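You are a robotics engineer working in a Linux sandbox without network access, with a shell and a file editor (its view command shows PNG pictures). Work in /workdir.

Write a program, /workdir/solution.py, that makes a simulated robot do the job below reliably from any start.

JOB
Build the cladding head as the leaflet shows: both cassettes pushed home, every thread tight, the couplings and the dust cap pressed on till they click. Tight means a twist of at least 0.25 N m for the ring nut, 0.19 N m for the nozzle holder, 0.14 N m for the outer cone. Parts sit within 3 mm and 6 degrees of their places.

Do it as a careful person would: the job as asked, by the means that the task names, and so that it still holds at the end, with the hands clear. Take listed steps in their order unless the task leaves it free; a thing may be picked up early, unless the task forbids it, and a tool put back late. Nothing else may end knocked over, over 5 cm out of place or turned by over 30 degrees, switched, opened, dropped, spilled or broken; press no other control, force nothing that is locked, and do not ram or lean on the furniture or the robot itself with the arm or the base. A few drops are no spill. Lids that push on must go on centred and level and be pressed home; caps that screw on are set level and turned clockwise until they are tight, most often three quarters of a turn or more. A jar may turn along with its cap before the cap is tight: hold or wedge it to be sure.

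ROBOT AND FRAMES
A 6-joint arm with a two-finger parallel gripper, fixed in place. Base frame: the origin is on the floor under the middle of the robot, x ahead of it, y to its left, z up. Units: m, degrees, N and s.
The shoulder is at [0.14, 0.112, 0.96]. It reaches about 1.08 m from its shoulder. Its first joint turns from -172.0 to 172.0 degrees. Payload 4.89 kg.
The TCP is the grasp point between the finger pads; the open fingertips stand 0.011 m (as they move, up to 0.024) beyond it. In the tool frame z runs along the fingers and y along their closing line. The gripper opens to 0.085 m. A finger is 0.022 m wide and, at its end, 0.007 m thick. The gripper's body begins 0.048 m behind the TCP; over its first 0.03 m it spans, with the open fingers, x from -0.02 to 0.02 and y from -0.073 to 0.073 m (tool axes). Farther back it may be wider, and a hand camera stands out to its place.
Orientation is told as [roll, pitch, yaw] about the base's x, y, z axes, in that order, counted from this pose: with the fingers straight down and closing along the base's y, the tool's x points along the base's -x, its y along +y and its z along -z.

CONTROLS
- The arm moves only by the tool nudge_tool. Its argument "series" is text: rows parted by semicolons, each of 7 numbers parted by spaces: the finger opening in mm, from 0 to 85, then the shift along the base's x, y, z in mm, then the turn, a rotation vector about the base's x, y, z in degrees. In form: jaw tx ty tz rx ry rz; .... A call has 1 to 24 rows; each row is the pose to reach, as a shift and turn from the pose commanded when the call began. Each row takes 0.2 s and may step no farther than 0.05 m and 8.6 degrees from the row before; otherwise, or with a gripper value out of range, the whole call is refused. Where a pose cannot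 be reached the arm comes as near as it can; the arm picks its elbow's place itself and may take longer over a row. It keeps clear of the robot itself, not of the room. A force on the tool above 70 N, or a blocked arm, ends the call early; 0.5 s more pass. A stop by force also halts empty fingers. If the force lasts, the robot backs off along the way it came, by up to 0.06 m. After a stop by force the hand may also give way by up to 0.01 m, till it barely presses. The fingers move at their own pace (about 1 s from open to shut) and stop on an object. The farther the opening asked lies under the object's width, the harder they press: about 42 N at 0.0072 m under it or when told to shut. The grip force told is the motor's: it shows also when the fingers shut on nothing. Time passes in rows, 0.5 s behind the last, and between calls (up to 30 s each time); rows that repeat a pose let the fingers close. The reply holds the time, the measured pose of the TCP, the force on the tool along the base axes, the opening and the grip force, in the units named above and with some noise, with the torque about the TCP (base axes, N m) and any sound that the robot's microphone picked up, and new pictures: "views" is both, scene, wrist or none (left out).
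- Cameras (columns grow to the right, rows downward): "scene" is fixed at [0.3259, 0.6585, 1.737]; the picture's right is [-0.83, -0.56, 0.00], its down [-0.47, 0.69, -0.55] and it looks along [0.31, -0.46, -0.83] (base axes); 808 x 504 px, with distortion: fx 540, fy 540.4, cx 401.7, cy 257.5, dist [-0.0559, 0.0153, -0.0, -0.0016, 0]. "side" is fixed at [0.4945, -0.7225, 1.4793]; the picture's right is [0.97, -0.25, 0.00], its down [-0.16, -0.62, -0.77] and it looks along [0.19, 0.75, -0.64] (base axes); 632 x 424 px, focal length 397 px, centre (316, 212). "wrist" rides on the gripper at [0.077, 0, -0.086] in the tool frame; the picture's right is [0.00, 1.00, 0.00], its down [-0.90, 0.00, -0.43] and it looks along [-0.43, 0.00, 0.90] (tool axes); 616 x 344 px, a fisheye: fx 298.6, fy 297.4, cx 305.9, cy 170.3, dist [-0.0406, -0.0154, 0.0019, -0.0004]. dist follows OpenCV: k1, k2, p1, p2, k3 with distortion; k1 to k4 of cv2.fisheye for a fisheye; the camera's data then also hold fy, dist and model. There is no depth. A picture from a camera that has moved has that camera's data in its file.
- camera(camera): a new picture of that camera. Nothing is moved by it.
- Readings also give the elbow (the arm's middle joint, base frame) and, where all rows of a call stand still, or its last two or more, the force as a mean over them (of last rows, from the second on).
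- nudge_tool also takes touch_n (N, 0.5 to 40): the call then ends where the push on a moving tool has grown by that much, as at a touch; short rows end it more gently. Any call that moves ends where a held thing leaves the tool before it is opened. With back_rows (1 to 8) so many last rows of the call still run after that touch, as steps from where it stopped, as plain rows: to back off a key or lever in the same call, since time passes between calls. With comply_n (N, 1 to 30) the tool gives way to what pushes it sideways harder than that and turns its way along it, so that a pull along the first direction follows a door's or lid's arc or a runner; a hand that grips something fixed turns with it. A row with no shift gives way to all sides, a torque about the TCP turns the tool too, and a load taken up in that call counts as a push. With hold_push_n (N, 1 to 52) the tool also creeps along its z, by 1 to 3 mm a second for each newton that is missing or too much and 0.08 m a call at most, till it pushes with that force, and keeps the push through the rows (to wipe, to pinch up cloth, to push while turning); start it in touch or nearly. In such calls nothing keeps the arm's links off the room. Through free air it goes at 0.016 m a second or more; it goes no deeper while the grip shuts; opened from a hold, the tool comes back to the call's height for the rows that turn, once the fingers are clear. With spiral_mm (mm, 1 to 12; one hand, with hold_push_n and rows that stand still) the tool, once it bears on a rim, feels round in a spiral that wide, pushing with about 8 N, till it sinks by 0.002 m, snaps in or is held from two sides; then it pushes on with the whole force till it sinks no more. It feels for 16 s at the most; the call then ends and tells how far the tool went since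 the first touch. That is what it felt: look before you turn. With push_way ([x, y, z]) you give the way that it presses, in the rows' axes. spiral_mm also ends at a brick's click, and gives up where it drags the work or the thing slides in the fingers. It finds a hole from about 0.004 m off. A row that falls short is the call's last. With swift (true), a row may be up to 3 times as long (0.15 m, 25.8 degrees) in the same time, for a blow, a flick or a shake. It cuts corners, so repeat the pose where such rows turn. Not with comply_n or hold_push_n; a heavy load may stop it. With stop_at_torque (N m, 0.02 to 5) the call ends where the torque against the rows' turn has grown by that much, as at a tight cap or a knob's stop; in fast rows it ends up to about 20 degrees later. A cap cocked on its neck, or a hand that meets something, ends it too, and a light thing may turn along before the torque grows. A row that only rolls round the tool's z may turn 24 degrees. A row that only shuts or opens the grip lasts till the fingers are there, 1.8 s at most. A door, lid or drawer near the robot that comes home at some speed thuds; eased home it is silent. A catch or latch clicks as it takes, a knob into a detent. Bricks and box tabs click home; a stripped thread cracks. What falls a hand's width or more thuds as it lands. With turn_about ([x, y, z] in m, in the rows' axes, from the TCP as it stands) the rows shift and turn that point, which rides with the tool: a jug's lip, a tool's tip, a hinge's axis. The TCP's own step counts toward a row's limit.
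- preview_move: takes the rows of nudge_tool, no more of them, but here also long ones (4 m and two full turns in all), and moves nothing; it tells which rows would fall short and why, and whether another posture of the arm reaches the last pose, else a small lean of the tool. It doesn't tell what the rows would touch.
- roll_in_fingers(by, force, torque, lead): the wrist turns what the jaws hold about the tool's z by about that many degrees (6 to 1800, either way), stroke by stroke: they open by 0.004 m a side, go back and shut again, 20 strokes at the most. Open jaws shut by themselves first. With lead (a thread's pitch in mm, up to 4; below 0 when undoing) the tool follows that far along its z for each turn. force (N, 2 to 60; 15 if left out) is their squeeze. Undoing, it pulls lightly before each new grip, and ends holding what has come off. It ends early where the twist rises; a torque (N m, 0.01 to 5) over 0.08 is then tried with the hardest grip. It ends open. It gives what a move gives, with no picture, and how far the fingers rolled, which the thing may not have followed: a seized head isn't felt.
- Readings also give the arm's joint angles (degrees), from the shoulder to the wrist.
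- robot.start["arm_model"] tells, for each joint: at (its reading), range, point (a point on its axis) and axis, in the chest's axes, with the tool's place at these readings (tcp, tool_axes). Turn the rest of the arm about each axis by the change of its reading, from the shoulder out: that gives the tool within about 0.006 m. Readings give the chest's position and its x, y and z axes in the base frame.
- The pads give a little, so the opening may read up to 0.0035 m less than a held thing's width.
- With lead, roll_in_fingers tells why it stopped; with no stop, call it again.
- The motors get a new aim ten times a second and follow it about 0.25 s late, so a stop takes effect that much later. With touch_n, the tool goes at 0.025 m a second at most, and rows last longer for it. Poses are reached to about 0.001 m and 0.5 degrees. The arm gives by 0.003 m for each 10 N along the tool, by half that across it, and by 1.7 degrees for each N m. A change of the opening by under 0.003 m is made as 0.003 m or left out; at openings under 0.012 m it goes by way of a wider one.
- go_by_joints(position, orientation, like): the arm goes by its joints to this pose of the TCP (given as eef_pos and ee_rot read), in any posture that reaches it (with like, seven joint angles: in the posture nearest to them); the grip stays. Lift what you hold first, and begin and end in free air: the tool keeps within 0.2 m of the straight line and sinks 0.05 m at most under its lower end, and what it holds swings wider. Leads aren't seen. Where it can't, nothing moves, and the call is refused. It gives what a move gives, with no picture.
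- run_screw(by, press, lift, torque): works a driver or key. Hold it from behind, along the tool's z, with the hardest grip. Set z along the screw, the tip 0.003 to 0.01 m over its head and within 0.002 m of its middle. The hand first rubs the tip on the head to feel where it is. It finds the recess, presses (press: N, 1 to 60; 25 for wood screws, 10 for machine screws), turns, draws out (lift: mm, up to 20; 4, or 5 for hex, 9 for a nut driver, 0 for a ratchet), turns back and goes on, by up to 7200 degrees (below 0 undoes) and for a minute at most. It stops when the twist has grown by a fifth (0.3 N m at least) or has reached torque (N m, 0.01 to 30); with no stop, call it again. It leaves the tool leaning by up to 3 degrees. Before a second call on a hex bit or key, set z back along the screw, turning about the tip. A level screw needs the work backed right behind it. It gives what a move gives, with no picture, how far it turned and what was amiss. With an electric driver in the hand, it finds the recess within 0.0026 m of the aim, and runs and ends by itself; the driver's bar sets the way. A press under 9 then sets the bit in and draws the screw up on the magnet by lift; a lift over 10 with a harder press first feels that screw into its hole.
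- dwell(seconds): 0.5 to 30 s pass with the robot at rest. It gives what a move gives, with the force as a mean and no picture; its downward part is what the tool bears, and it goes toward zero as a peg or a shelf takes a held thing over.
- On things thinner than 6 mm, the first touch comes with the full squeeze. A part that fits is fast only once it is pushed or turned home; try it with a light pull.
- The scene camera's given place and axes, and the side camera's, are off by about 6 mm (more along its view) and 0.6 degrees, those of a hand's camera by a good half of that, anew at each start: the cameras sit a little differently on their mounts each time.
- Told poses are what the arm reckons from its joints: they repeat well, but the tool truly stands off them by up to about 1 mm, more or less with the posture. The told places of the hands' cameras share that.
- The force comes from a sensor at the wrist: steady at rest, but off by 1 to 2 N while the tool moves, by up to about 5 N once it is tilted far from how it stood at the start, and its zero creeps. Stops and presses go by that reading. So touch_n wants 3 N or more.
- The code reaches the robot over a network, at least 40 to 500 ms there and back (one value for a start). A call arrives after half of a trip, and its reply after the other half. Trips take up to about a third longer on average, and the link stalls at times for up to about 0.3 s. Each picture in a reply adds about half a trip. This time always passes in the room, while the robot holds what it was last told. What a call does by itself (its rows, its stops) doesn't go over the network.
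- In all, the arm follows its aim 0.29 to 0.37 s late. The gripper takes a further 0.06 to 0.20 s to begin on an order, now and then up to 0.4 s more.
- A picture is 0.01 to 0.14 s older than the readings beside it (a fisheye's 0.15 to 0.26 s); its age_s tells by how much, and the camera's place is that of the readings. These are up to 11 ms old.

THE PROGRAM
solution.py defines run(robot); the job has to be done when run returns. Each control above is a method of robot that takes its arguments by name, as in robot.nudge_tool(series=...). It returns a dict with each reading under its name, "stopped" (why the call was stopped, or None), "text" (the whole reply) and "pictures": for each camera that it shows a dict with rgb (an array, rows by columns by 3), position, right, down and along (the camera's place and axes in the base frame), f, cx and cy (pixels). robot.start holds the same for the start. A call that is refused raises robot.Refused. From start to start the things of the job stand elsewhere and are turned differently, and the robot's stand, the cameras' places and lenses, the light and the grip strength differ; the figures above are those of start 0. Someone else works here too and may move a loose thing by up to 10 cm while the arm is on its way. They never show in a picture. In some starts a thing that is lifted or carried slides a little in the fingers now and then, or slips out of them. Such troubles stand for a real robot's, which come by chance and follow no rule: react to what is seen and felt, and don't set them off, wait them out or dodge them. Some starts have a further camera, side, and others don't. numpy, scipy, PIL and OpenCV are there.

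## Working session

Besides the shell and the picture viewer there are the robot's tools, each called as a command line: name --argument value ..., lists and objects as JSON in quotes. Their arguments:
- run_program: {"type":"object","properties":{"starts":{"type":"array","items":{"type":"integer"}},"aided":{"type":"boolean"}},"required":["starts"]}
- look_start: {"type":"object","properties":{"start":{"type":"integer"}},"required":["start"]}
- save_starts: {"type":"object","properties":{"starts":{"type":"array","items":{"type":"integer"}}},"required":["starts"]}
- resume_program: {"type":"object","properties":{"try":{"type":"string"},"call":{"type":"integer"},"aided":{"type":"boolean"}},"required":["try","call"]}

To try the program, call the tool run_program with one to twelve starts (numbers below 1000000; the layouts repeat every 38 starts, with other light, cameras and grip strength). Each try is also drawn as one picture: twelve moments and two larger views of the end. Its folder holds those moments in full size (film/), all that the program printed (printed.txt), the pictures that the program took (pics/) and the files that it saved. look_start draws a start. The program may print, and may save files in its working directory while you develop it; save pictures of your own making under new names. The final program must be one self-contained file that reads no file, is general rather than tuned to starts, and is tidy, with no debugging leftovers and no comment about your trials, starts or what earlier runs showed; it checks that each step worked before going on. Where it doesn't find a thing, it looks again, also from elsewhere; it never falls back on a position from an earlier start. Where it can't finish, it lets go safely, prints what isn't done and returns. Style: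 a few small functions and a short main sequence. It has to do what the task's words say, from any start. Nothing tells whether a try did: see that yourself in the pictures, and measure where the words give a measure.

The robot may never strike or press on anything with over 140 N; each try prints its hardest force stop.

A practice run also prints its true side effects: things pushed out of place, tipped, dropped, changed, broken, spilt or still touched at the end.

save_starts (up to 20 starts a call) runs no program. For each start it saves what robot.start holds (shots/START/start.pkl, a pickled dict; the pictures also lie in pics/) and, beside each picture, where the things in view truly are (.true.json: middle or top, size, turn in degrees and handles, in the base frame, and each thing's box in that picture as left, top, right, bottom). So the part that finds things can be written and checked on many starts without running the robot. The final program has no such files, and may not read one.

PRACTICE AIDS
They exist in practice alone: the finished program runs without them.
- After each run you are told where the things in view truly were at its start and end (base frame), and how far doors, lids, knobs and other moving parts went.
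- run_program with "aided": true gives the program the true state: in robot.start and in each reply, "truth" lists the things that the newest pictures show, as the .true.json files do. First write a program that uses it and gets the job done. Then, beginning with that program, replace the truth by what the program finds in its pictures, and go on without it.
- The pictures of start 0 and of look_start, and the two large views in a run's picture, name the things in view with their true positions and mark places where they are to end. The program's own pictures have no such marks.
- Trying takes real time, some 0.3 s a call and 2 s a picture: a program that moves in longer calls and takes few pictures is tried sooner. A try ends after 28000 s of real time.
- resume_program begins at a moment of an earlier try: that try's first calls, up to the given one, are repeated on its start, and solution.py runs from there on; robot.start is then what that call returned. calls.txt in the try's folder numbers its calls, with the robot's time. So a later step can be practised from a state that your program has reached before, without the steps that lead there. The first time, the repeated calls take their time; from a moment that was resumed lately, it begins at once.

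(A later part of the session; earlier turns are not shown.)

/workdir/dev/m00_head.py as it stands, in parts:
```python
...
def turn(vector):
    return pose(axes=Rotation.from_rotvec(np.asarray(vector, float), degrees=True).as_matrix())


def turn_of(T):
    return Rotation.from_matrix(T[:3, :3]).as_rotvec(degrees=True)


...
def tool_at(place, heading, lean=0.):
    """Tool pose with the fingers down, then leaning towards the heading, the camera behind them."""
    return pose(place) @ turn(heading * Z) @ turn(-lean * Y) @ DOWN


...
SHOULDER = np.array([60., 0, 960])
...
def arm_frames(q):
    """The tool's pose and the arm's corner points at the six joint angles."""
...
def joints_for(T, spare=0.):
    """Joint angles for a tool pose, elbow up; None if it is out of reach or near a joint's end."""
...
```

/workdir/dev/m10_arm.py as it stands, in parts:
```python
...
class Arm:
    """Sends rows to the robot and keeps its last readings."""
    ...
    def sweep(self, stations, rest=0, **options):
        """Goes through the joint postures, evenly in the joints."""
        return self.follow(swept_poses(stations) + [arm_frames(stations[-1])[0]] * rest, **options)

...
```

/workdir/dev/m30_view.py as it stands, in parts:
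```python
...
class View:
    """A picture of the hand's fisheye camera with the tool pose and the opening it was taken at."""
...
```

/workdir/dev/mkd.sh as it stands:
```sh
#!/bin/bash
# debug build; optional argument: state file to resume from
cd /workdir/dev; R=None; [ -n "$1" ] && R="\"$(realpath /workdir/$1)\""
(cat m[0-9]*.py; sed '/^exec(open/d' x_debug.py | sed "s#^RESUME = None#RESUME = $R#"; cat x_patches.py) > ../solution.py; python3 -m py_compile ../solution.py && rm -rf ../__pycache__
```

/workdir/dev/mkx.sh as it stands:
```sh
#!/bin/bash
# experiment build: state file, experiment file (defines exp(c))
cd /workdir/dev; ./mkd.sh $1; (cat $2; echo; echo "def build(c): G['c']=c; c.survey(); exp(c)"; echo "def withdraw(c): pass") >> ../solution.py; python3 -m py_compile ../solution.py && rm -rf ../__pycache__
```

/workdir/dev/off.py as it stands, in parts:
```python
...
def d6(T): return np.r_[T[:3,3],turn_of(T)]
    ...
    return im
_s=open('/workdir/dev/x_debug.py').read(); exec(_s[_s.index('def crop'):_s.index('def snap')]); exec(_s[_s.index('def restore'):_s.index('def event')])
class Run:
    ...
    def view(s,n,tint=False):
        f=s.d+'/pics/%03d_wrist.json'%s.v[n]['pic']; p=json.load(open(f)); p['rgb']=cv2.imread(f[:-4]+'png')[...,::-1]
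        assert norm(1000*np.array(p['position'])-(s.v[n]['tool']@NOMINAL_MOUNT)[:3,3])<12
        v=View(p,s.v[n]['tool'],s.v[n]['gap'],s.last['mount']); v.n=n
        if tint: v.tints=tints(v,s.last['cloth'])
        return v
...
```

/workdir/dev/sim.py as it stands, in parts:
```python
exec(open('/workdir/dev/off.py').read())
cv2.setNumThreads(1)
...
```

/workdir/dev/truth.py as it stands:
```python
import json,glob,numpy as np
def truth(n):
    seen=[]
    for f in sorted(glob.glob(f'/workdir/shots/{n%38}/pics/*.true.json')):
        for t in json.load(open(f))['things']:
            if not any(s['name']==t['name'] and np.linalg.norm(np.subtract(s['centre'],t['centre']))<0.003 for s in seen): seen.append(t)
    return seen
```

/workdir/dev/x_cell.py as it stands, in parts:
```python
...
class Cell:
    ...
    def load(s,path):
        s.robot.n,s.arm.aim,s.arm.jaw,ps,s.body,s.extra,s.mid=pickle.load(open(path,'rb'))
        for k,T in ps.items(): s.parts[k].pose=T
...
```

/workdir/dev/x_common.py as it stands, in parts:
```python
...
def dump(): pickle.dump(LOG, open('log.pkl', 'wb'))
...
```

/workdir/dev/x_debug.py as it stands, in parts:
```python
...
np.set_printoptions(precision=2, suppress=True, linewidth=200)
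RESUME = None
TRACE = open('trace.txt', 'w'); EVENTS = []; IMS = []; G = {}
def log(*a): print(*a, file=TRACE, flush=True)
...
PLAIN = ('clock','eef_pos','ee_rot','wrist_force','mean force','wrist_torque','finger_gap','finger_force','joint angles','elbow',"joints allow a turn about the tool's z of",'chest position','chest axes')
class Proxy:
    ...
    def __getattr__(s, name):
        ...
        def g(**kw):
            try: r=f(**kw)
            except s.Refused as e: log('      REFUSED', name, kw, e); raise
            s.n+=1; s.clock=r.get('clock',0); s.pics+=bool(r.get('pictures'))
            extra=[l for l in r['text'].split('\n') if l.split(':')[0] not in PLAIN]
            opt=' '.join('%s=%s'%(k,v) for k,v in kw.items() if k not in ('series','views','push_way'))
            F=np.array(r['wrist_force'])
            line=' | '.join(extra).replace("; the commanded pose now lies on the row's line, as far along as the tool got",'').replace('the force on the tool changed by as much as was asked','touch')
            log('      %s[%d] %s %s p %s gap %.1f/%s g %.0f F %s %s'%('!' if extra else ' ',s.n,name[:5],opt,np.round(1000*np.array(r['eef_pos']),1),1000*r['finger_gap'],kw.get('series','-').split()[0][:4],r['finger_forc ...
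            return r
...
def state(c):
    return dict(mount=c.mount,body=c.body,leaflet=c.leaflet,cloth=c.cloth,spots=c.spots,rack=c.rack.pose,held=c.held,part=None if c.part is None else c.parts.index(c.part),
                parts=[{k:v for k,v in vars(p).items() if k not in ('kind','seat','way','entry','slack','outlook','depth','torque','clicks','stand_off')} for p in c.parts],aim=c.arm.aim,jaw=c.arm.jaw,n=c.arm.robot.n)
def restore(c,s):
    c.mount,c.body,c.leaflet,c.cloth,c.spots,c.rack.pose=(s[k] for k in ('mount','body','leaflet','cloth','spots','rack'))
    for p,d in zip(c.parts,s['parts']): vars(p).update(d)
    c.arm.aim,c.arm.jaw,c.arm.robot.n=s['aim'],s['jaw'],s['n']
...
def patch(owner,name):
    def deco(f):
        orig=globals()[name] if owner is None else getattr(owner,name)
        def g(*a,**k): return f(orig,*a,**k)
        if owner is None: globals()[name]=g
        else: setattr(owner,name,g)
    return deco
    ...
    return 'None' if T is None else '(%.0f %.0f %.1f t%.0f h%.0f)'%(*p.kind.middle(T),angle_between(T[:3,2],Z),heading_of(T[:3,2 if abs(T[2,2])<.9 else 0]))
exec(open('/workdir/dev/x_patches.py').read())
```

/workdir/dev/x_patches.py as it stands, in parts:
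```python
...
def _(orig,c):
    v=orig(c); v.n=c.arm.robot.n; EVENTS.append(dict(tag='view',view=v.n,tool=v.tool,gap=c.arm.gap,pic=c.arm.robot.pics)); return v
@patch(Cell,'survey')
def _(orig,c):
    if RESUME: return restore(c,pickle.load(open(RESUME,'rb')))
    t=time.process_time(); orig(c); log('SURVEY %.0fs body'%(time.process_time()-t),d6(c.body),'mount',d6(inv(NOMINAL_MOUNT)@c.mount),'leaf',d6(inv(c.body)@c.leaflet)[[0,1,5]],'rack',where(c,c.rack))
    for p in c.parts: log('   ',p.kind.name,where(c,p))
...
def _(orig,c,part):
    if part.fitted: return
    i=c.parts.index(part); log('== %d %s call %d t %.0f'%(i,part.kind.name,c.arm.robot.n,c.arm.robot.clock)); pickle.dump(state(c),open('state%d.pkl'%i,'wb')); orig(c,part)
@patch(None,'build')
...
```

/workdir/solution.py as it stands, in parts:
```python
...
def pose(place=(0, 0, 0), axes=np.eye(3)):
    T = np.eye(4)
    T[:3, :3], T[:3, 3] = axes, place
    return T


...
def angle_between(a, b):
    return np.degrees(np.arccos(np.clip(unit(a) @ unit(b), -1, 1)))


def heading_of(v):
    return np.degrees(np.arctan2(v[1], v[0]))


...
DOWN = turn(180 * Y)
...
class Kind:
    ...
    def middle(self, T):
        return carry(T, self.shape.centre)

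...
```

```bash
cd /workdir; python3 - <<'EOF'
def sub(f,a,b):
    s=open(f).read(); assert s.count(a)==1,(f,a,s.count(a)); open(f,'w').write(s.replace(a,b))
sub('dev/x_patches.py',"gap=c.arm.gap,pic=c.arm.robot.pics)); return v","gap=c.arm.gap,pic={k:x for k,x in c.arm.reply['pictures']['wrist'].items() if k!='rgb'}))\n    os.makedirs('views',exist_ok=True); cv2.imwrite('views/%d.png'%v.n,v.rgb.astype(np.uint8)[...,::-1]); return v")
f='dev/off.py'
s=open(f).read()
a=s.index("        f=s.d+'/pics/%03d"); b=s.index("        v=View(p,s.v[n]")
s=s[:a]+'''        p=dict(s.v[n]['pic'],rgb=cv2.imread(s.d+'/views/%d.png'%n)[...,::-1])
'''+s[b:]
open(f,'w').write(s)
sub('dev/x_debug.py',"not in PLAIN]","not in PLAIN+('stops so far',)]")
EOF
python3 - <<'EOF'
import glob,cv2,numpy as np
fs=[f for f in sorted(glob.glob('/workdir/runs/020_start30/snaps/*.jpg')) if 89<=int(f[-8:-4])<=126]
fs+=[f for f in sorted(glob.glob('/workdir/runs/020_start18/snaps/*.jpg')) if 84<=int(f[-8:-4])<=140]
ims=[cv2.resize(cv2.imread(f),(300,300),interpolation=cv2.INTER_CUBIC) for f in fs]
ims+=[ims[0]*0]*(-len(ims)%5)
cv2.imwrite('/workdir/v/a.png',np.vstack([np.hstack(ims[i:i+5]) for i in range(0,len(ims),5)]))
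EOF
```

```text
(no output)
```

View /workdir/v/a.png

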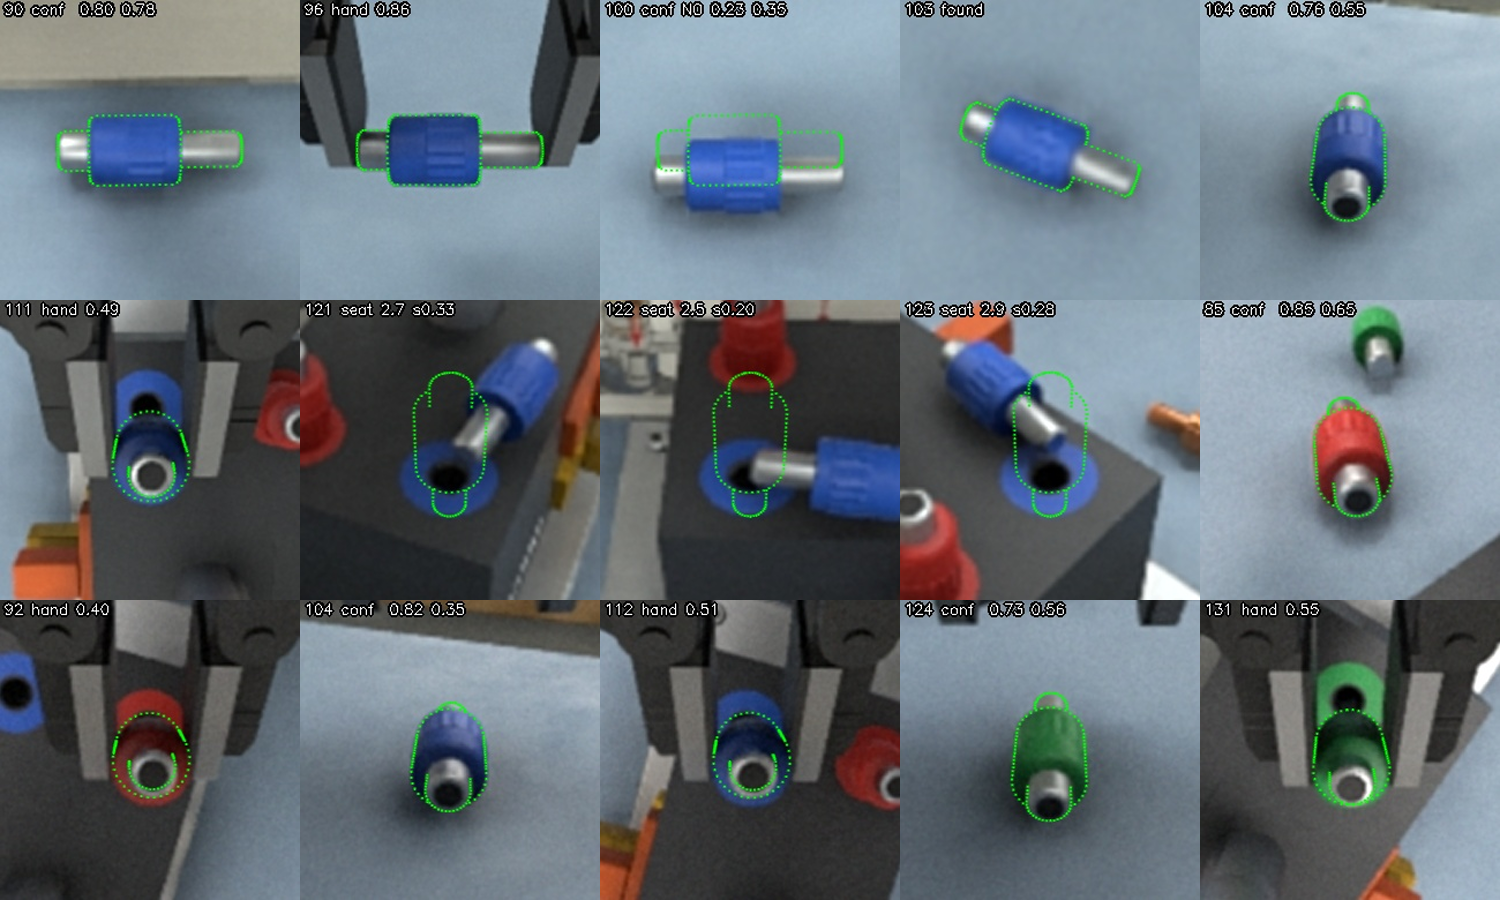

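```bash
cd /workdir; cat > /tmp/t3.py <<'EOF'
exec(open('/workdir/dev/truth.py').read())
import collections
D=collections.defaultdict(list)
for n in range(38):
    for t in truth(n): D[t['name'].split()[-1]].append(t['tilt'])
for k,v in D.items(): print(k,sorted(collections.Counter(v).items()))
print([t for t in truth(0) if 'red coup' in t['name']])
EOF
python3 /tmp/t3.py
```

```text
cassette [(0, 76)]
ring [(0, 76)]
jacket [(0, 38)]
carrier [(0, 38)]
diffuser [(0, 38)]
cone [(0, 36), (106, 2)]
jet [(0, 148), (90, 4)]
coupling [(90, 112), (102, 2)]
nut [(0, 38)]
[{'name': 'red coupling', 'centre': [0.672, -0.369, 0.748], 'size': [0.016, 0.016, 0.041], 'yaw': -24.0, 'tilt': 90, 'foot_top_z': [0.74, 0.756], 'box': [506, 130, 518, 142]}]
```

```bash
cd /workdir; python3 - <<'EOF'
def sub(f,a,b):
    s=open(f).read(); assert s.count(a)==1,(f,a,s.count(a)); open(f,'w').write(s.replace(a,b))
sub('dev/x_debug.py',"RESUME = None\n","ONLY = None\n")
sub('dev/x_debug.py',"            try: r=f(**kw)\n","            c=G.get('c'); spy='truth' in s.start and c and c.part and name=='nudge_tool' and G.get('spy')\n            if spy: kw['views']='wrist'\n            try: r=f(**kw)\n")
sub('dev/x_debug.py',"            return r\n        return g","""            if spy:
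                B=pose(1000*np.array(r['eef_pos']),Rotation.from_euler('xyz',r['ee_rot'],degrees=True).as_matrix())@DOWN; k=c.part.kind; m=k.middle(B@c.held)
                for t in r.get('truth',[]):
                    if t['name']==k.name and norm(1000*np.array(t['centre'])-m)<25: log('         TRUE off',1000*np.array(t['centre'])-m,'tilt',t['tilt'],'yaw',t['yaw'],'belief tilt %.1f'%angle_between((B@c.held)[:3,2],Z),'hand heading %.0f'%heading_of(B[:3,2]))
            return r
        return g""")
sub('dev/x_debug.py',"jaw=c.arm.jaw,n=c.arm.robot.n)","jaw=c.arm.jaw,n=c.arm.robot.n,clock=c.arm.robot.clock)")
sub('dev/x_patches.py',"    if RESUME: return restore(c,pickle.load(open(RESUME,'rb')))\n","""    if c.arm.reply['clock']>1:
        import glob
        for f in sorted(glob.glob('/workdir/runs/*/state*.pkl'),reverse=True):
            s=pickle.load(open(f,'rb'))
            if abs(s.get('clock',c.arm.reply['clock'])-c.arm.reply['clock'])<.5 and norm((s['aim']-c.arm.pose)[:3,3])<2.5: log('RESUMED',f); return restore(c,s)
        raise SystemExit('no state')
""")
sub('dev/x_patches.py',"    if part.fitted: return\n    i=c.parts.index(part);","    if part.fitted or (ONLY and c.parts.index(part) not in ONLY): return\n    i=c.parts.index(part);")
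open('dev/x_patches.py','a').write('''@patch(None,'line_up')
def _(orig,c,*a): G['spy']=True; orig(c,*a)
@patch(None,'fasten')
def _(orig,c): G['spy']=False; orig(c)
''')
open('dev/mkd.sh','w').write('''#!/bin/bash
# debug build; arguments: python list of the part numbers to install (or None), extra files to append
cd /workdir/dev; O=${1:-None}; shift
(cat m[0-9]*.py; sed '/^exec(open/d' x_debug.py | sed "s#^ONLY = None#ONLY = $O#"; cat x_patches.py "$@") > ../solution.py; python3 -m py_compile ../solution.py && rm -rf ../__pycache__
''')
EOF
rm dev/mkx.sh
cat > dev/e2.py <<'EOF'
@patch(Arm,'set_jaw')
def _(orig,a,jaw,**k): return orig(a,0 if 7<jaw<8.5 and G['c'].parts[2].fitted else jaw,**k)
EOF
dev/mkd.sh "[2,3,4]" e2.py
```

```text
(no output)
```

run_program --starts '[30,6,18]' --aided true

```text
start 30: the program ran to its end; ended at 408 s after 138 calls; force stops 0; side effects: none; picture: runs/021_start30/film.png
truly, at the start (base frame, m): lens cassette middle [0.652, 0.621, 0.747], turned -77.0 degrees; window cassette middle [0.619, -0.009, 0.747], turned 55.0 degrees; insulator ring middle [0.626, 0.534, 0.745], turned -68.0 degrees; cooling jacket middle [0.669, 0.094, 0.751], turned -25.0 degrees; spacer ring middle [0.689, 0.392, 0.745], turned 172.0 degrees; jet carrier middle [0.882, 0.491, 0.755], turned 50.0 degrees; gas diffuser middle [0.784, 0.359, 0.745], turned -90.0 degrees; inner cone middle [0.883, -0.205, 0.758], turned -161.0 degrees; powder jet middle [0.857, -0.198, 0.747], turned 139.0 degrees; powder jet middle [0.67, 0.183, 0.764], turned 175.0 degrees; powder jet middle [0.739, -0.037, 0.764], turned -66.0 degrees; powder jet middle [0.613, -0.264, 0.764], turned -126.0 degrees; blue coupling middle [0.947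, -0.087, 0.748], turned -2.0 degrees; red coupling middle [0.815, -0.355, 0.748], turned 68.0 degrees; green coupling middle [0.75, 0.022, 0.748], turned -23.0 degrees; ring nut middle [0.517, 0.297, 0.747], turned -10.0 degrees
truly, at the end (base frame, m): lens cassette middle [0.652, 0.621, 0.747], turned -77.0 degrees; window cassette middle [0.619, -0.009, 0.747], turned 55.0 degrees; insulator ring middle [0.626, 0.534, 0.745], turned -68.0 degrees; cooling jacket middle [0.669, 0.094, 0.751], turned -25.0 degrees; spacer ring middle [0.689, 0.392, 0.745], turned 172.0 degrees; jet carrier middle [0.882, 0.491, 0.755], turned 50.0 degrees; gas diffuser middle [0.784, 0.359, 0.745], turned -90.0 degrees; inner cone middle [0.883, -0.205, 0.758], turned -161.0 degrees; powder jet middle [0.857, -0.198, 0.747], turned 139.0 degrees; powder jet middle [0.67, 0.183, 0.764], turned 175.0 degrees; powder jet middle [0.739, -0.037, 0.764], turned -66.0 degrees; powder jet middle [0.613, -0.264, 0.764], turned -126.0 degrees; blue coupling middle [0.755, 0.213, 0.813], turned 35.0 degrees; red coupling middle [0.795, 0.213, 0.813], turned -31.0 degrees; green coupling middle [0.775, 0.088, 0.813], turned -4.0 degrees; ring nut middle [0.517, 0.297, 0.747], turned -10.0 degrees
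  trouble at 21: the red coupling slipped out
  trouble at 81: the blue coupling slipped out
The cladding head is built.
calls 138 clock 408 real 225 cpu 29

start 6: the program ran to its end; ended at 320 s after 107 calls; force stops 0; side effects: none; picture: runs/021_start6/film.png
truly, at the start (base frame, m): lens cassette middle [0.819, 0.44, 0.747], turned 58.0 degrees; window cassette middle [0.603, 0.396, 0.747], turned -51.0 degrees; insulator ring middle [0.625, 0.23, 0.745], turned 23.0 degrees; cooling jacket middle [0.891, 0.254, 0.751], turned -120.0 degrees; spacer ring middle [0.559, 0.712, 0.745], turned -6.0 degrees; jet carrier middle [0.695, 0.619, 0.755], turned -3.0 degrees; gas diffuser middle [0.875, 0.351, 0.745], turned -106.0 degrees; inner cone middle [0.675, -0.004, 0.758], turned 13.0 degrees; powder jet middle [0.539, -0.115, 0.764], turned -11.0 degrees; powder jet middle [0.921, 0.116, 0.764], turned 7.0 degrees; powder jet middle [0.998, -0.098, 0.764], turned -63.0 degrees; powder jet middle [0.578, 0.027, 0.764], turned -165.0 degrees; blue coupling middle [0.722, 0.148, 0.748], turned 88.0 degrees; red coupling middle [0.71, 0.239, 0.75], turned 143.0 degrees; green coupling middle [0.555, 0.156, 0.748], turned -71.0 degrees; ring nut middle [0.592, 0.576, 0.747], turned -108.0 degrees
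truly, at the end (base frame, m): lens cassette middle [0.634, -0.235, 0.747], turned -37.0 degrees; window cassette middle [0.603, 0.396, 0.747], turned -51.0 degrees; insulator ring middle [0.91, -0.21, 0.745], turned -6.0 degrees; cooling jacket middle [0.66, 0.115, 0.751], turned -95.0 degrees; spacer ring middle [0.559, 0.712, 0.745], turned -6.0 degrees; jet carrier middle [0.695, 0.619, 0.755], turned -3.0 degrees; gas diffuser middle [0.759, -0.285, 0.745], turned -128.0 degrees; inner cone middle [0.675, -0.004, 0.758], turned 13.0 degrees; powder jet middle [0.539, -0.115, 0.764], turned -11.0 degrees; powder jet middle [0.921, 0.116, 0.764], turned 7.0 degrees; powder jet middle [0.998, -0.098, 0.764], turned -63.0 degrees; powder jet middle [0.578, 0.027, 0.764], turned -165.0 degrees; blue coupling middle [0.635, -0.084, 0.748], turned 37.0 degrees; red coupling middle [0.71, 0.239, 0.75], turned 143.0 degrees; green coupling middle [0.555, 0.156, 0.748], turned -71.0 degrees; ring nut middle [0.592, 0.576, 0.747], turned -108.0 degrees
  trouble at 106: no way to get hold of the red coupling
  trouble at 106: no way to get hold of the red coupling
  trouble at 106: no way to get hold of the red coupling
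  trouble at 106: no way to get hold of the red coupling
  trouble at 106: no way to get hold of the red coupling
  trouble at 106: no way to get hold of the red coupling
  trouble at 106: no way to get hold of the red coupling
  trouble at 106: no way to get hold of the red coupling
Stopped: no way to get hold of the red coupling. Not done: lens cassette, window cassette, red coupling, blue coupling, green coupling, insulator ring, cooling jacket, spacer ring, jet carrier, gas diffuser, ring nut, nozzle holder, inner cone, outer cone, powder jet, powder jet, powder jet, powder jet, dust cap.
calls 107 clock 320 real 197 cpu 58

start 18: the program ran to its end; ended at 249 s after 86 calls; force stops 0; side effects: none; picture: runs/021_start18/film.png
truly, at the start (base frame, m): lens cassette middle [0.647, 0.403, 0.747], turned -42.0 degrees; window cassette middle [0.888, 0.278, 0.747], turned 6.0 degrees; insulator ring middle [0.583, 0.649, 0.745], turned 18.0 degrees; cooling jacket middle [0.844, 0.449, 0.751], turned 164.0 degrees; spacer ring middle [0.73, 0.504, 0.745], turned -61.0 degrees; jet carrier middle [0.899, 0.662, 0.755], turned -34.0 degrees; gas diffuser middle [0.809, 0.531, 0.745], turned 39.0 degrees; inner cone middle [0.703, -0.086, 0.758], turned 12.0 degrees; powder jet middle [0.87, -0.111, 0.764], turned -80.0 degrees; powder jet middle [0.648, -0.055, 0.764], turned 3.0 degrees; powder jet middle [0.945, -0.035, 0.764], turned -128.0 degrees; powder jet middle [0.901, -0.179, 0.764], turned -66.0 degrees; blue coupling middle [0.654, 0.297, 0.748], turned -26.0 degrees; red coupling middle [0.681, -0.021, 0.748], turned -43.0 degrees; green coupling middle [0.634, 0.117, 0.748], turned -44.0 degrees; ring nut middle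 [0.771, 0.433, 0.747], turned 171.0 degrees
truly, at the end (base frame, m): lens cassette middle [0.647, 0.403, 0.747], turned -42.0 degrees; window cassette middle [0.888, 0.278, 0.747], turned 6.0 degrees; insulator ring middle [0.583, 0.649, 0.745], turned 18.0 degrees; cooling jacket middle [0.844, 0.449, 0.751], turned 164.0 degrees; spacer ring middle [0.73, 0.504, 0.745], turned -61.0 degrees; jet carrier middle [0.899, 0.662, 0.755], turned -34.0 degrees; gas diffuser middle [0.809, 0.531, 0.745], turned 39.0 degrees; inner cone middle [0.703, -0.086, 0.758], turned 12.0 degrees; powder jet middle [0.87, -0.111, 0.764], turned -80.0 degrees; powder jet middle [0.648, -0.055, 0.764], turned 3.0 degrees; powder jet middle [0.901, -0.179, 0.764], turned -66.0 degrees; blue coupling middle [0.755, 0.362, 0.812], turned 106.0 degrees; red coupling middle [0.795, 0.362, 0.813], turned 89.0 degrees; green coupling middle [0.775, 0.238, 0.813], turned -61.0 degrees; ring nut middle [0.771, 0.433, 0.747], turned 171.0 degrees; nozzle holder middle [0.717, 0.579, 0.754], turned 135.0 degrees
The cladding head is built.
calls 86 clock 249 real 144 cpu 24
```

```bash
cd /workdir; for r in 30 18; do grep -A12 -B9 "in hand" runs/021_start$r/trace.txt | grep -E "in hand|TRUE|spiral|touch_n=4|PLAN|left" | cut -c1-190; done
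```

```text
         TRUE off [-0.11 -1.07  0.27] tilt 90 yaw 61.0 belief tilt 90.2 hand heading -137
         TRUE off [-0.01 -0.67 -0.03] tilt 90 yaw 61.0 belief tilt 90.2 hand heading -137
         TRUE off [-0.25 -0.24  0.07] tilt 90 yaw -18.0 belief tilt 90.2 hand heading 143
         TRUE off [ 0.85 -0.74 -0.83] tilt 90 yaw -18.0 belief tilt 90.2 hand heading 143
  in hand [-0.47  0.18  0.34  0.    0.78 -0.01] match 0.82 
         TRUE off [ 0.4   0.13 -0.62] tilt 90 yaw -18.0 belief tilt 89.9 hand heading -63
         TRUE off [ 0.64 -0.68 -0.42] tilt 90 yaw -18.0 belief tilt 89.9 hand heading -82
 PLAN 0.1s red coupling seat 0.02 0.02 45d 45u w 16 open 30 from (635 290 747.9 t90 h-108)
         TRUE off [ 1.01 -0.06  0.09] tilt 90 yaw -19.0 belief tilt 89.6 hand heading 72
         TRUE off [0.91 0.04 0.39] tilt 90 yaw -19.0 belief tilt 89.6 hand heading 72
         TRUE off [ 0.4  -1.26  0.64] tilt 2 yaw -33.0 belief tilt 0.2 hand heading -90
  in hand [-1.64  0.03 -0.69  0.01  1.43  0.01] match 0.38 CHANGED [-2.45  0.01  0.45 -0.    0.    0.  ]
         TRUE off [ 0.7  -2.41  3.1 ] tilt 2 yaw -33.0 belief tilt 0.3 hand heading -90
   left 13.9 [-0.18 -0.3  13.87 -0.15  0.2   0.01]
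      ![48] nudge touch_n=4 p [794.3 229.  842.1] gap 15.6/7.80 g 24 F [-0.4  1.6 -1.8] stopped in row 6: touch
         TRUE off [ 0.8  -3.21  2.4 ] tilt 2 yaw -33.0 belief tilt 0.3 hand heading -90
   left 6.6 [ 0.02 -0.4   6.57 -0.15  0.2   0.01]
      ![49] nudge hold_push_n=9 spiral_mm=3.5 p [794.4 234.  832.5] gap 15.6/7.80 g 24 F [ 0.4  0.7 -5.4] the tool went since the first touch: [-0.0001, 0.0048, -0.0096] | stopped in row 4: 
         TRUE off [ 0.54 -3.14  4.94] tilt 5 yaw -31.0 belief tilt 0.3 hand heading -90
   left -3.0 [-4.85  0.03 -2.97  0.35  0.01  0.  ]
  in hand [0.5  0.26 0.07 0.01 0.07 0.07] match 0.40 
 PLAN 0.1s blue coupling seat 0.05 0.05 40d 50u w 16 open 30 from (576 -385 747.9 t90 h91)
         TRUE off [ 0.37 -0.06  0.18] tilt 90 yaw 179.0 belief tilt 90.4 hand heading -91
         TRUE off [ 0.37  0.04 -0.32] tilt 90 yaw 179.0 belief tilt 90.4 hand heading -91
         TRUE off [-1.01 -1.79  0.66] tilt 29 yaw 2.0 belief tilt 29.1 hand heading -95
         TRUE off [ 0.33 -1.62  0.24] tilt 1 yaw 34.0 belief tilt 0.5 hand heading -90
  in hand [-0.55  0.01  0.56  0.02  2.92  0.02] match 0.51 
         TRUE off [ 0.16 -1.62  0.6 ] tilt 1 yaw 34.0 belief tilt 0.0 hand heading -90
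   left 14.4 [-0.32  0.29 14.36  0.01  0.01  0.09]
      ![96] nudge touch_n=4 p [754.4 232.7 839.3] gap 15.6/0.00 g 32 F [ 0.2  2.1 -2.1] stopped in row 5: touch
         TRUE off [ 0.46 -1.22  0.4 ] tilt 1 yaw 34.0 belief tilt 0.0 hand heading -90
   left 7.6 [-0.93 -0.01  7.56  0.01  0.01  0.09]
      ![97] nudge hold_push_n=9 spiral_mm=3.5 p [753.8 234.6 831. ] gap 15.6/0.00 g 32 F [-0.5  2.1 -1.6] the tool went since the first touch: [-0.0008, 0.0017, -0.0061] | stopped in row 4: 
         TRUE off [ 0.64 -1.41  0.69] tilt 3 yaw 35.0 belief tilt 3.0 hand heading -88
   left 0.3 [-1.08  0.14  0.3   0.89 -2.89  0.69]
  in hand [ 0.05  0.11 -0.36 -0.05  0.01  0.1 ] match 0.78 
 PLAN 0.1s green coupling seat 0.11 0.11 35d 55u w 16 open 30 from (592 -383 747.9 t90 h102)
         TRUE off [-0.56  0.4   0.02] tilt 1 yaw -4.0 belief tilt 0.0 hand heading 120
  in hand [-0.72  0.1   0.41 -0.01  3.46 -0.01] match 0.58 
         TRUE off [0.19 1.12 0.52] tilt 1 yaw -4.0 belief tilt 0.0 hand heading 120
   left 14.4 [-0.49 -0.03 14.43 -0.02 -0.   -0.2 ]
      ![128] nudge touch_n=4 p [785.   70.1 838.2] gap 15.6/0.00 g 32 F [ 2.5 -2.4  3.9] stopped in row 6: touch
         TRUE off [-0.22  0.74  0.45] tilt 1 yaw -4.0 belief tilt 0.1 hand heading 120
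   left 6.5 [-1.27 -0.07  6.5  -0.02  0.1  -0.2 ]
      ![129] nudge hold_push_n=9 spiral_mm=3.5 p [785.5  69.3 831.1] gap 15.6/0.00 g 33 F [0.6 0.4 4.1] the tool went since the first touch: [0.0005, -0.0008, -0.0056] | stopped in row 4: it
         TRUE off [-0.46  1.11  0.85] tilt 2 yaw -4.0 belief tilt 1.9 hand heading 120
   left 0.1 [-0.99 -0.06  0.11  0.08 -1.9  -0.23]
  in hand [ 1.62  0.16 -2.33  0.09  1.44  0.17] match 0.66 
 PLAN 0.1s red coupling seat -0.17 -0.17 35d 55u w 16 open 30 from (681 -21 747.9 t90 h-133)
         TRUE off [ 0.01  0.01 -0.27] tilt 1 yaw 89.0 belief tilt 0.3 hand heading -30
         TRUE off [ 0.13 -0.31 -0.03] tilt 0 yaw 88.0 belief tilt 0.3 hand heading -30
  in hand [-1.15  0.07 -0.15 -0.    1.9  -0.  ] match 0.57 CHANGED [-1.65  0.05  0.57  0.    0.    0.  ]
         TRUE off [0.68 0.14 2.05] tilt 0 yaw 89.0 belief tilt 0.3 hand heading -30
   left 13.9 [ 0.41  0.23 13.93  0.19 -0.2   0.24]
      ![37] nudge touch_n=4 p [777.9 371.8 839.5] gap 16.1/7.80 g 21 F [-0.1  2.4 -1.7] stopped in row 7: touch
         TRUE off [0.71 0.12 1.49] tilt 1 yaw 89.0 belief tilt 0.2 hand heading -30
   left 5.5 [ 0.35  0.23  5.49  0.19 -0.1   0.24]
      ![38] nudge hold_push_n=9 spiral_mm=3.5 p [777.2 372.8 831.9] gap 16.1/7.80 g 22 F [ 0.7  1.5 -0.9] the tool went since the first touch: [-0.0006, 0.0008, -0.0053] | stopped in row 4: 
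         TRUE off [-0.03 -0.3   2.27] tilt 1 yaw 89.0 belief tilt 2.4 hand heading -30
   left -1.3 [ 0.73  0.31 -1.27 -0.24 -2.4  -0.22]
         TRUE off [0.39 0.18 0.67] tilt 0 yaw 106.0 belief tilt 0.2 hand heading -75
         TRUE off [-0.02 -0.12  1.27] tilt 0 yaw 106.0 belief tilt 0.1 hand heading -75
  in hand [-1.43 -0.   -0.64 -0.01  0.77 -0.01] match 0.43 CHANGED [-2.16 -0.04  0.43  0.   -0.    0.  ]
         TRUE off [ 0.81 -0.97  2.79] tilt 0 yaw 107.0 belief tilt 0.1 hand heading -75
   left 14.2 [ 0.03  0.25 14.19 -0.04 -0.09  0.34]
      ![57] nudge touch_n=4 p [750.  379.5 840.3] gap 16.1/0.00 g 34 F [-0.9  1.  -0.1] stopped in row 7: touch
         TRUE off [ 0.31 -1.7   2.92] tilt 1 yaw 107.0 belief tilt 0.0 hand heading -75
   left 5.1 [-0.85 -0.05  5.06 -0.04  0.01  0.34]
      ![58] nudge hold_push_n=9 spiral_mm=3.5 p [750.2 380.5 832.6] gap 16.1/0.00 g 34 F [-1.3  1.   1.4] the tool went since the first touch: [-0.0002, 0.0008, -0.0052] | stopped in row 4: 
         TRUE off [ 0.11 -1.24  3.19] tilt 1 yaw 106.0 belief tilt 1.4 hand heading -75
   left -2.2 [-0.82  0.31 -2.21  0.02 -1.4  -0.09]
         TRUE off [-0.15 -0.13  0.52] tilt 0 yaw -61.0 belief tilt 0.3 hand heading 120
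  in hand [-0.95  0.12  0.06 -0.01  2.37 -0.01] match 0.57 CHANGED [-1.25  0.11  0.48 -0.   -0.    0.  ]
         TRUE off [0.3  0.5  2.49] tilt 0 yaw -61.0 belief tilt 0.2 hand heading 120
   left 13.5 [ 0.58 -0.11 13.47 -0.02  0.2  -0.06]
      ![76] nudge touch_n=4 p [784.5 221.1 839. ] gap 16.1/0.00 g 34 F [-0.5  0.1 -0.7] stopped in row 7: touch
         TRUE off [ 0.3  -0.3   2.39] tilt 0 yaw -61.0 belief tilt 0.2 hand heading 120
   left 5.6 [ 0.4  -0.01  5.57 -0.02  0.2  -0.06]
      ![77] nudge hold_push_n=9 spiral_mm=3.5 p [785.5 219.5 831.4] gap 16.1/0.00 g 34 F [-0.7  0.5  1.9] the tool went since the first touch: [0.0008, -0.0012, -0.0058] | stopped in row 4: 
         TRUE off [-0.41 -0.31  2.15] tilt 2 yaw -60.0 belief tilt 2.3 hand heading 120
   left -1.2 [ 0.05 -0.32 -1.17 -0.55 -2.21  0.21]
```

```bash
cd /workdir; grep -E "PLAN|SURVEY|^    [a-z]|TROUBLE" runs/021_start6/trace.txt | cut -c1-190; grep -E "PLAN|red coup" runs/018_start6/trace.txt | head -14 | cut -c1-190
```

```text
SURVEY 19s body [774.87 300.16 739.94  -0.    -0.01   0.  ] mount [-3.47  2.02 -6.82  0.17 -0.1  -0.16] leaf [189.05 -35.26  -2.5 ] rack (775 -30 750.0 t0 h0)
    lens cassette (818 440 747.5 t0 h147)
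    window cassette (603 396 747.5 t0 h39)
    red coupling (709 239 747.9 t90 h132)
    blue coupling (722 148 747.9 t90 h-91)
    green coupling (555 156 747.9 t90 h108)
    insulator ring (625 231 745.0 t0 h0)
    cooling jacket (891 255 751.0 t0 h0)
    spacer ring (558 712 745.0 t0 h-0)
    jet carrier (694 619 754.9 t0 h-2)
    gas diffuser (875 351 745.0 t0 h-0)
    ring nut (592 575 747.0 t0 h-0)
    nozzle holder (547 95 754.0 t0 h-0)
    inner cone (675 -4 758.2 t0 h-0)
    outer cone (843 134 751.6 t110 h-76)
    powder jet (921 116 763.7 t0 h0)
    powder jet (538 -115 763.8 t0 h0)
    powder jet (578 27 763.8 t0 h0)
    powder jet (999 -98 763.8 t0 h0)
    dust cap (912 54 749.9 t90 h28)
 PLAN 7.4s red coupling seat -2.20 -2.20 50d 40u w 16 open 23 from (709 239 747.9 t90 h132)
  TROUBLE Changed('the red coupling lies differently')
 PLAN 4.3s lens cassette ASIDE (635 -235 747.5 t0 h53) -21.12 0.24 20d 20d w 40 open 54 from (818 440 747.5 t0 h147)
 PLAN 3.3s insulator ring ASIDE (910 -210 745.0 t0 h166) -21.17 0.83 0u 0u w 52 open 66 from (625 231 745.0 t0 h0)
 PLAN 2.9s blue coupling ASIDE (660 115 747.9 t90 h146) -21.40 1.16 0d 0u w 16 open 30 from (722 148 747.9 t90 h-91)
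 PLAN 2.9s gas diffuser ASIDE (760 -285 745.0 t0 h158) -21.71 0.82 0d 0u w 36 open 50 from (875 351 745.0 t0 h-0)
 PLAN 2.1s blue coupling ASIDE (635 -85 747.9 t90 h127) -22.16 1.23 0u 0u w 16 open 30 from (662 119 747.9 t90 h143)
 PLAN 1.3s cooling jacket ASIDE (660 115 751.0 t0 h-169) -22.52 1.25 0d 0u w 56 open 70 from (891 255 751.0 t0 h0)
 PLAN 1.5s cooling jacket ASIDE (660 115 751.0 t0 h-169) -22.05 1.25 0d 0u w 56 open 70 from (660 115 751.0 t0 h-169)
 PLAN 1.5s cooling jacket ASIDE (660 115 751.0 t0 h-169) -22.05 1.25 0d 0u w 56 open 70 from (659 115 751.0 t0 h-169)
  TROUBLE Trouble('no way to get hold of the red coupling')
  TROUBLE Trouble('no way to get hold of the red coupling')
  TROUBLE Trouble('no way to get hold of the red coupling')
  TROUBLE Trouble('no way to get hold of the red coupling')
  TROUBLE Trouble('no way to get hold of the red coupling')
  TROUBLE Trouble('no way to get hold of the red coupling')
  TROUBLE Trouble('no way to get hold of the red coupling')
  TROUBLE Trouble('no way to get hold of the red coupling')
    red coupling (709 239 747.9 t90 h135)
 PLAN 6.3s lens cassette ASIDE (635 -235 747.5 t0 h53) -0.24 0.26 20d 20d w 40 open 54 from (818 440 747.5 t0 h148)
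 PLAN 1.6s lens cassette seat 0.77 0.77 10d 10d w 14 open 28 from (635 -235 747.5 t0 h52)
 PLAN 5.4s red coupling ASIDE (635 -210 747.9 t90 h115) -1.47 -1.47 20d 20d w 16 open 23 from (709 239 747.9 t90 h135)
  confirm red coupling [ 3.08 -1.88  0.  ] [0.   0.   5.54] match 0.63 like 0.69
  TROUBLE Changed('the red coupling lies differently')
 PLAN 5.9s red coupling ASIDE (635 -210 747.9 t90 h115) -1.29 -1.29 20d 20d w 16 open 23 from (712 237 747.9 t90 h140)
  confirm red coupling [-0.12  0.55 -0.  ] [-0.   -0.    0.63] match 0.56 like 0.72
  confirm red coupling [ 3.21  3.35 -0.  ] [ 0.    0.   -1.07] match 0.71 like 0.73
 PLAN 0.3s window cassette seat 0.96 0.96 5d 5d w 14 open 28 from (603 396 747.5 t0 h39)
== 2 red coupling call 72 t 215
 PLAN 0.3s red coupling seat 0.09 0.09 45d 45u w 16 open 30 from (639 -207 747.9 t90 h114)
  confirm red coupling [ 0.25 -0.25  0.  ] [0.   0.   0.02] match 0.76 like 0.60
  seated red coupling -2.30 match 0.26
```

```bash
cd /workdir; grep -h -B3 "left the tool" runs/0{17,18,20,21}*/trace.txt | grep -E "left the tool|\]" | cut -c1-140 | awk '/left the tool/{print prev; print; print ""} {prev=$0}' | grep -v '^$' | sed 's/ *!*\[/[/; s/ F \[.*\]//; s/stopped in//; s/: the held.*//' | paste - - | cut -c1-170; cat > /tmp/t3.py <<'EOF'
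exec(open('/workdir/dev/off.py').read())
s=pickle.load(open('/workdir/runs/020_start1/state13.pkl','rb'))
E=pickle.load(open('/workdir/runs/020_start1/events.pkl','rb'))
e=[e for e in E if e['tag']=='plan'][-1]; T=e['state']['aim']; print(d6(T),T[:3,2],joints_for(T,-20)); print(arm_frames(joints_for(T,-20))[1])
EOF
python3 /tmp/t3.py; grep -E "^ *23[6-8]" runs/020_start1/calls.txt | cut -c1-200
```

```text
[192] nudge  p [665.8  89.6 814.6] gap 55.8/48.0 g 31 	[193] nudge  p [667.7  88.5 976.1] gap 47.9/48.0 g 0 heard: thud |  row 5
[216] nudge  p [688.3 392.9 814.4] gap 45.6/38.0 g 31 	[217] nudge  p [688.9 392.7 985.8] gap 37.7/38.0 g 0 heard: thud |  row 5
[383] nudge touch_n=6 p [ 865.4 -187.6  768.5] gap 28.9/28.2 g 0 	[384] nudge  p [ 865.5 -187.3  768.7] gap 11.6/6.20 g 2  row 2
[393] nudge touch_n=6 p [ 859.2 -191.4  768.7] gap 28.9/28.2 g 0 	[394] nudge  p [ 860.3 -190.7  772.8] gap 2.7/6.20 g 2  row 2
[406] nudge  p [ 860.9 -197.8  819. ] gap 12.9/6.20 g 32 	[407] nudge  p [730.2 113.1 931.3] gap 6.1/6.20 g 0  row 24
[147] nudge  p [662.8 521.9 815.1] gap 51.9/44.0 g 37 	[148] nudge  p [702.  463.7 989.8] gap 44.4/44.0 g 0 heard: thud |  row 7
[182] nudge  p [644.1 626.  814.4] gap 45.6/38.0 g 38 	[183] nudge  p [660.5 604.9 990.3] gap 37.9/38.0 g 0 heard: thud |  row 6
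[295] nudge  p [610.3 189.9 815.2] gap 30.0/22.0 g 33 	[296] nudge  p [620.9 191.3 994.3] gap 21.8/22.0 g 0 heard: thud |  row 5
[125] nudge  p [ 676.9 -105.9  815.5] gap 47.9/44.0 g 1 	[126] nudge  p [ 678.1 -106.   821.4] gap 44.0/44.0 g 0  row 1
[221] nudge  p [512.6 417.  779.7] gap 16.1/8.00 g 24 	[222] nudge  p [512.8 416.7 822.1] gap 0.9/8.00 g 0  row 3
[209] nudge  p [714.2 540.6 814.4] gap 42.0/34.0 g 30 	[210] nudge  p [765.2 445.2 991.3] gap 34.3/34.0 g 0 heard: thud |  row 8
[30] nudge  p [670.6 183.4 787.9] gap 13.9/6.20 g 21 	[31] nudge  p [669.6 183.7 829.8] gap 6.1/6.20 g 0  row 3
[20] nudge  p [ 807.2 -370.2  816.5] gap 16.0/7.80 g 24 	[21] nudge  p [ 803.2 -370.9  997.4] gap 7.1/7.80 g 0 heard: thud |  row 5
[ 178.2  -610.2   932.2    39.97  124.85  -18.51] [ 0.63 -0.44 -0.64] [-109.2    19.74  121.14  159.27   42.53  -65.56]
[[  12.78 -135.56 1360.02]
 [ -68.57 -369.12 1055.89]
 [  57.97 -413.2  1055.89]
 [  26.75 -502.81 1087.43]]
236 931.1 s nudge_tool
237 936.2 s nudge_tool
238 937.5 s nudge_tool
```

View /workdir/runs/020_start1/film.png

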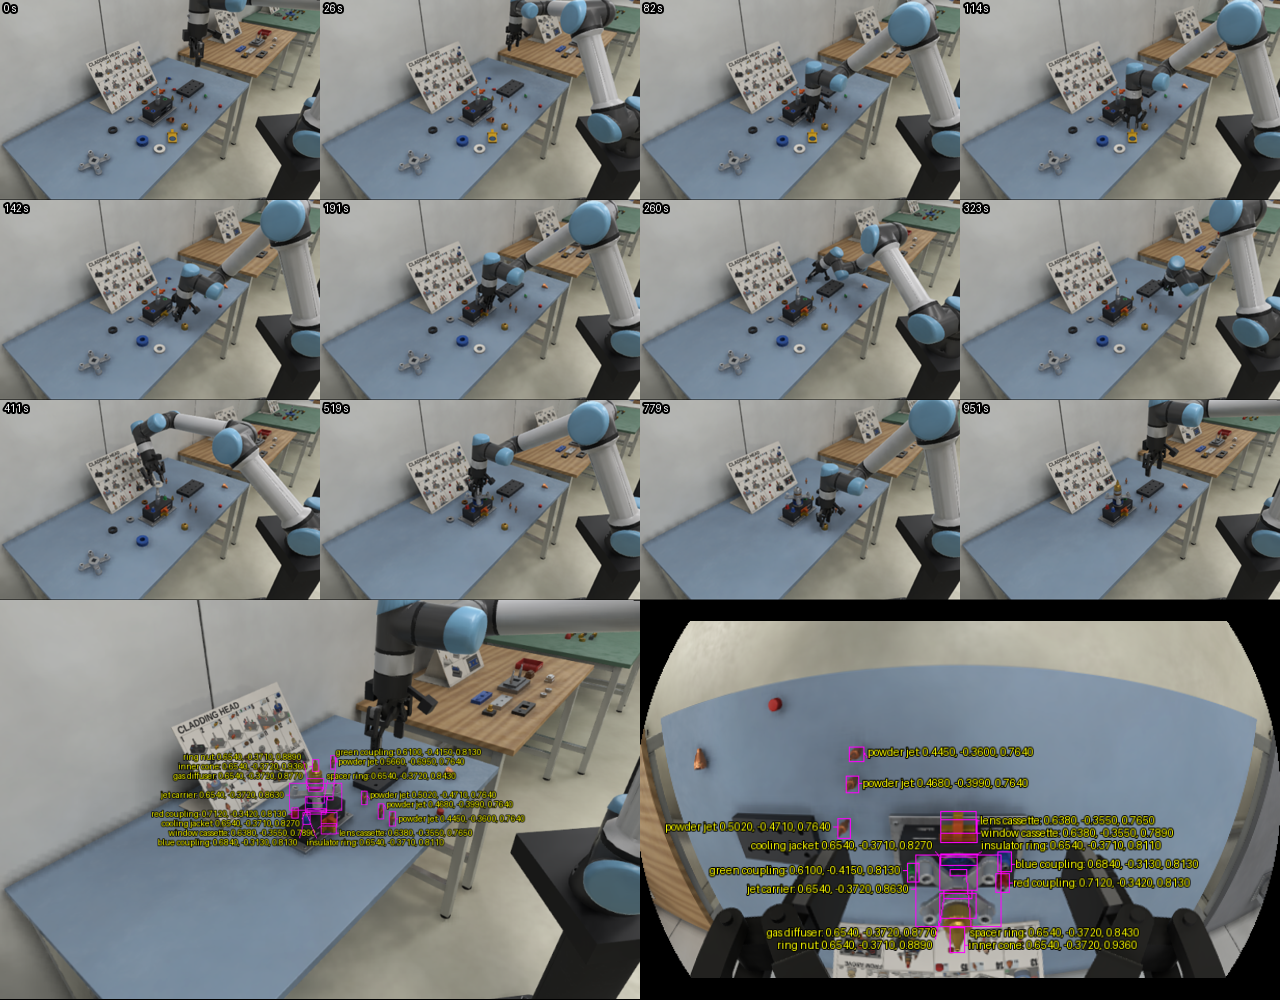

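```bash
cd /workdir; cat > dev/e3.py <<'EOF'
def run(robot):
    a=Arm(robot); rng=np.random.default_rng(0); out=[]
    q0=np.array([-40,10,100,110,90,0.]); a.sweep([joints_for(a.aim,-8),q0],rest=3); t=time.time()
    while len(out)<900 and time.time()-t<450:
        az=rng.uniform(-100,75); r=rng.uniform(300,750)
        T=tool_at(SHOULDER*(1,1,0)+r*turn(az*Z)[:3,0]+Z*rng.uniform(765,1000),rng.uniform(0,360),rng.uniform(0,70))@turn(180*Z*rng.integers(2))
        q=joints_for(T)
        if q is None: continue
        P=[arm_frames(q0+s*(q-q0))[0] for s in np.linspace(0,1,13)[1:]]
        rows='; '.join(' '.join('%.2f'%v for v in (40,*(P_[:3,3]-a.aim[:3,3]),*turn_of(P_@inv(a.aim)))) for P_ in P)
        try: r=robot.preview_move(series=rows)['text']
        except robot.Refused as e: r='REFUSED '+str(e)
        out.append((q,r))
    pickle.dump(out,open('prev.pkl','wb')); print(len(out)); print(out[0][1][:300])
EOF
dev/mkd.sh None e3.py
```

```text
(no output)
```

run_program --starts '[1]'

```text
start 1: the program ran to its end; ended at 81 s after 901 calls; force stops 0; side effects: none; picture: runs/022_start1/film.png
truly, at the start (base frame, m): lens cassette middle [0.603, -0.181, 0.747], turned -7.0 degrees; window cassette middle [0.627, -0.59, 0.747], turned -69.0 degrees; insulator ring middle [0.673, -0.104, 0.745], turned 172.0 degrees; cooling jacket middle [0.748, -0.159, 0.751], turned -169.0 degrees; spacer ring middle [0.892, -0.258, 0.745], turned 12.0 degrees; jet carrier middle [0.956, -0.051, 0.755], turned -21.0 degrees; gas diffuser middle [0.721, -0.487, 0.745], turned -90.0 degrees; inner cone middle [0.555, -0.493, 0.758], turned -25.0 degrees; powder jet middle [0.566, -0.695, 0.764], turned 136.0 degrees; powder jet middle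 [0.468, -0.399, 0.764], turned 107.0 degrees; powder jet middle [0.502, -0.471, 0.764], turned 13.0 degrees; powder jet middle [0.445, -0.36, 0.764], turned 152.0 degrees; blue coupling middle [0.538, -0.756, 0.748], turned -41.0 degrees; red coupling middle [0.523, -0.606, 0.748], turned 167.0 degrees; green coupling middle [0.348, -0.509, 0.748], turned -99.0 degrees; ring nut middle [0.805, -0.33, 0.747], turned -32.0 degrees
truly, at the end (base frame, m): lens cassette middle [0.603, -0.181, 0.747], turned -7.0 degrees; window cassette middle [0.627, -0.59, 0.747], turned -69.0 degrees; insulator ring middle [0.673, -0.104, 0.745], turned 172.0 degrees; cooling jacket middle [0.748, -0.159, 0.751], turned -169.0 degrees; spacer ring middle [0.892, -0.258, 0.745], turned 12.0 degrees; jet carrier middle [0.956, -0.051, 0.755], turned -21.0 degrees; gas diffuser middle [0.721, -0.487, 0.745], turned -90.0 degrees; inner cone middle [0.555, -0.493, 0.758], turned -25.0 degrees; powder jet middle [0.566, -0.695, 0.764], turned 136.0 degrees; powder jet middle [0.468, -0.399, 0.764], turned 107.0 degrees; powder jet middle [0.502, -0.471, 0.764], turned 13.0 degrees; powder jet middle [0.445, -0.36, 0.764], turned 152.0 degrees; blue coupling middle [0.538, -0.756, 0.748], turned -41.0 degrees; red coupling middle [0.523, -0.606, 0.748], turned 167.0 degrees; green coupling middle [0.348, -0.509, 0.748], turned -99.0 degrees; ring nut middle [0.805, -0.33, 0.747], turned -32.0 degrees
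900
would fall short: row 11, 12 (row 11: joint 6 at its end (1 is at the shoulder); short by 0.004 m and 31.0 degrees; another posture of the arm reaches the last pose)
```

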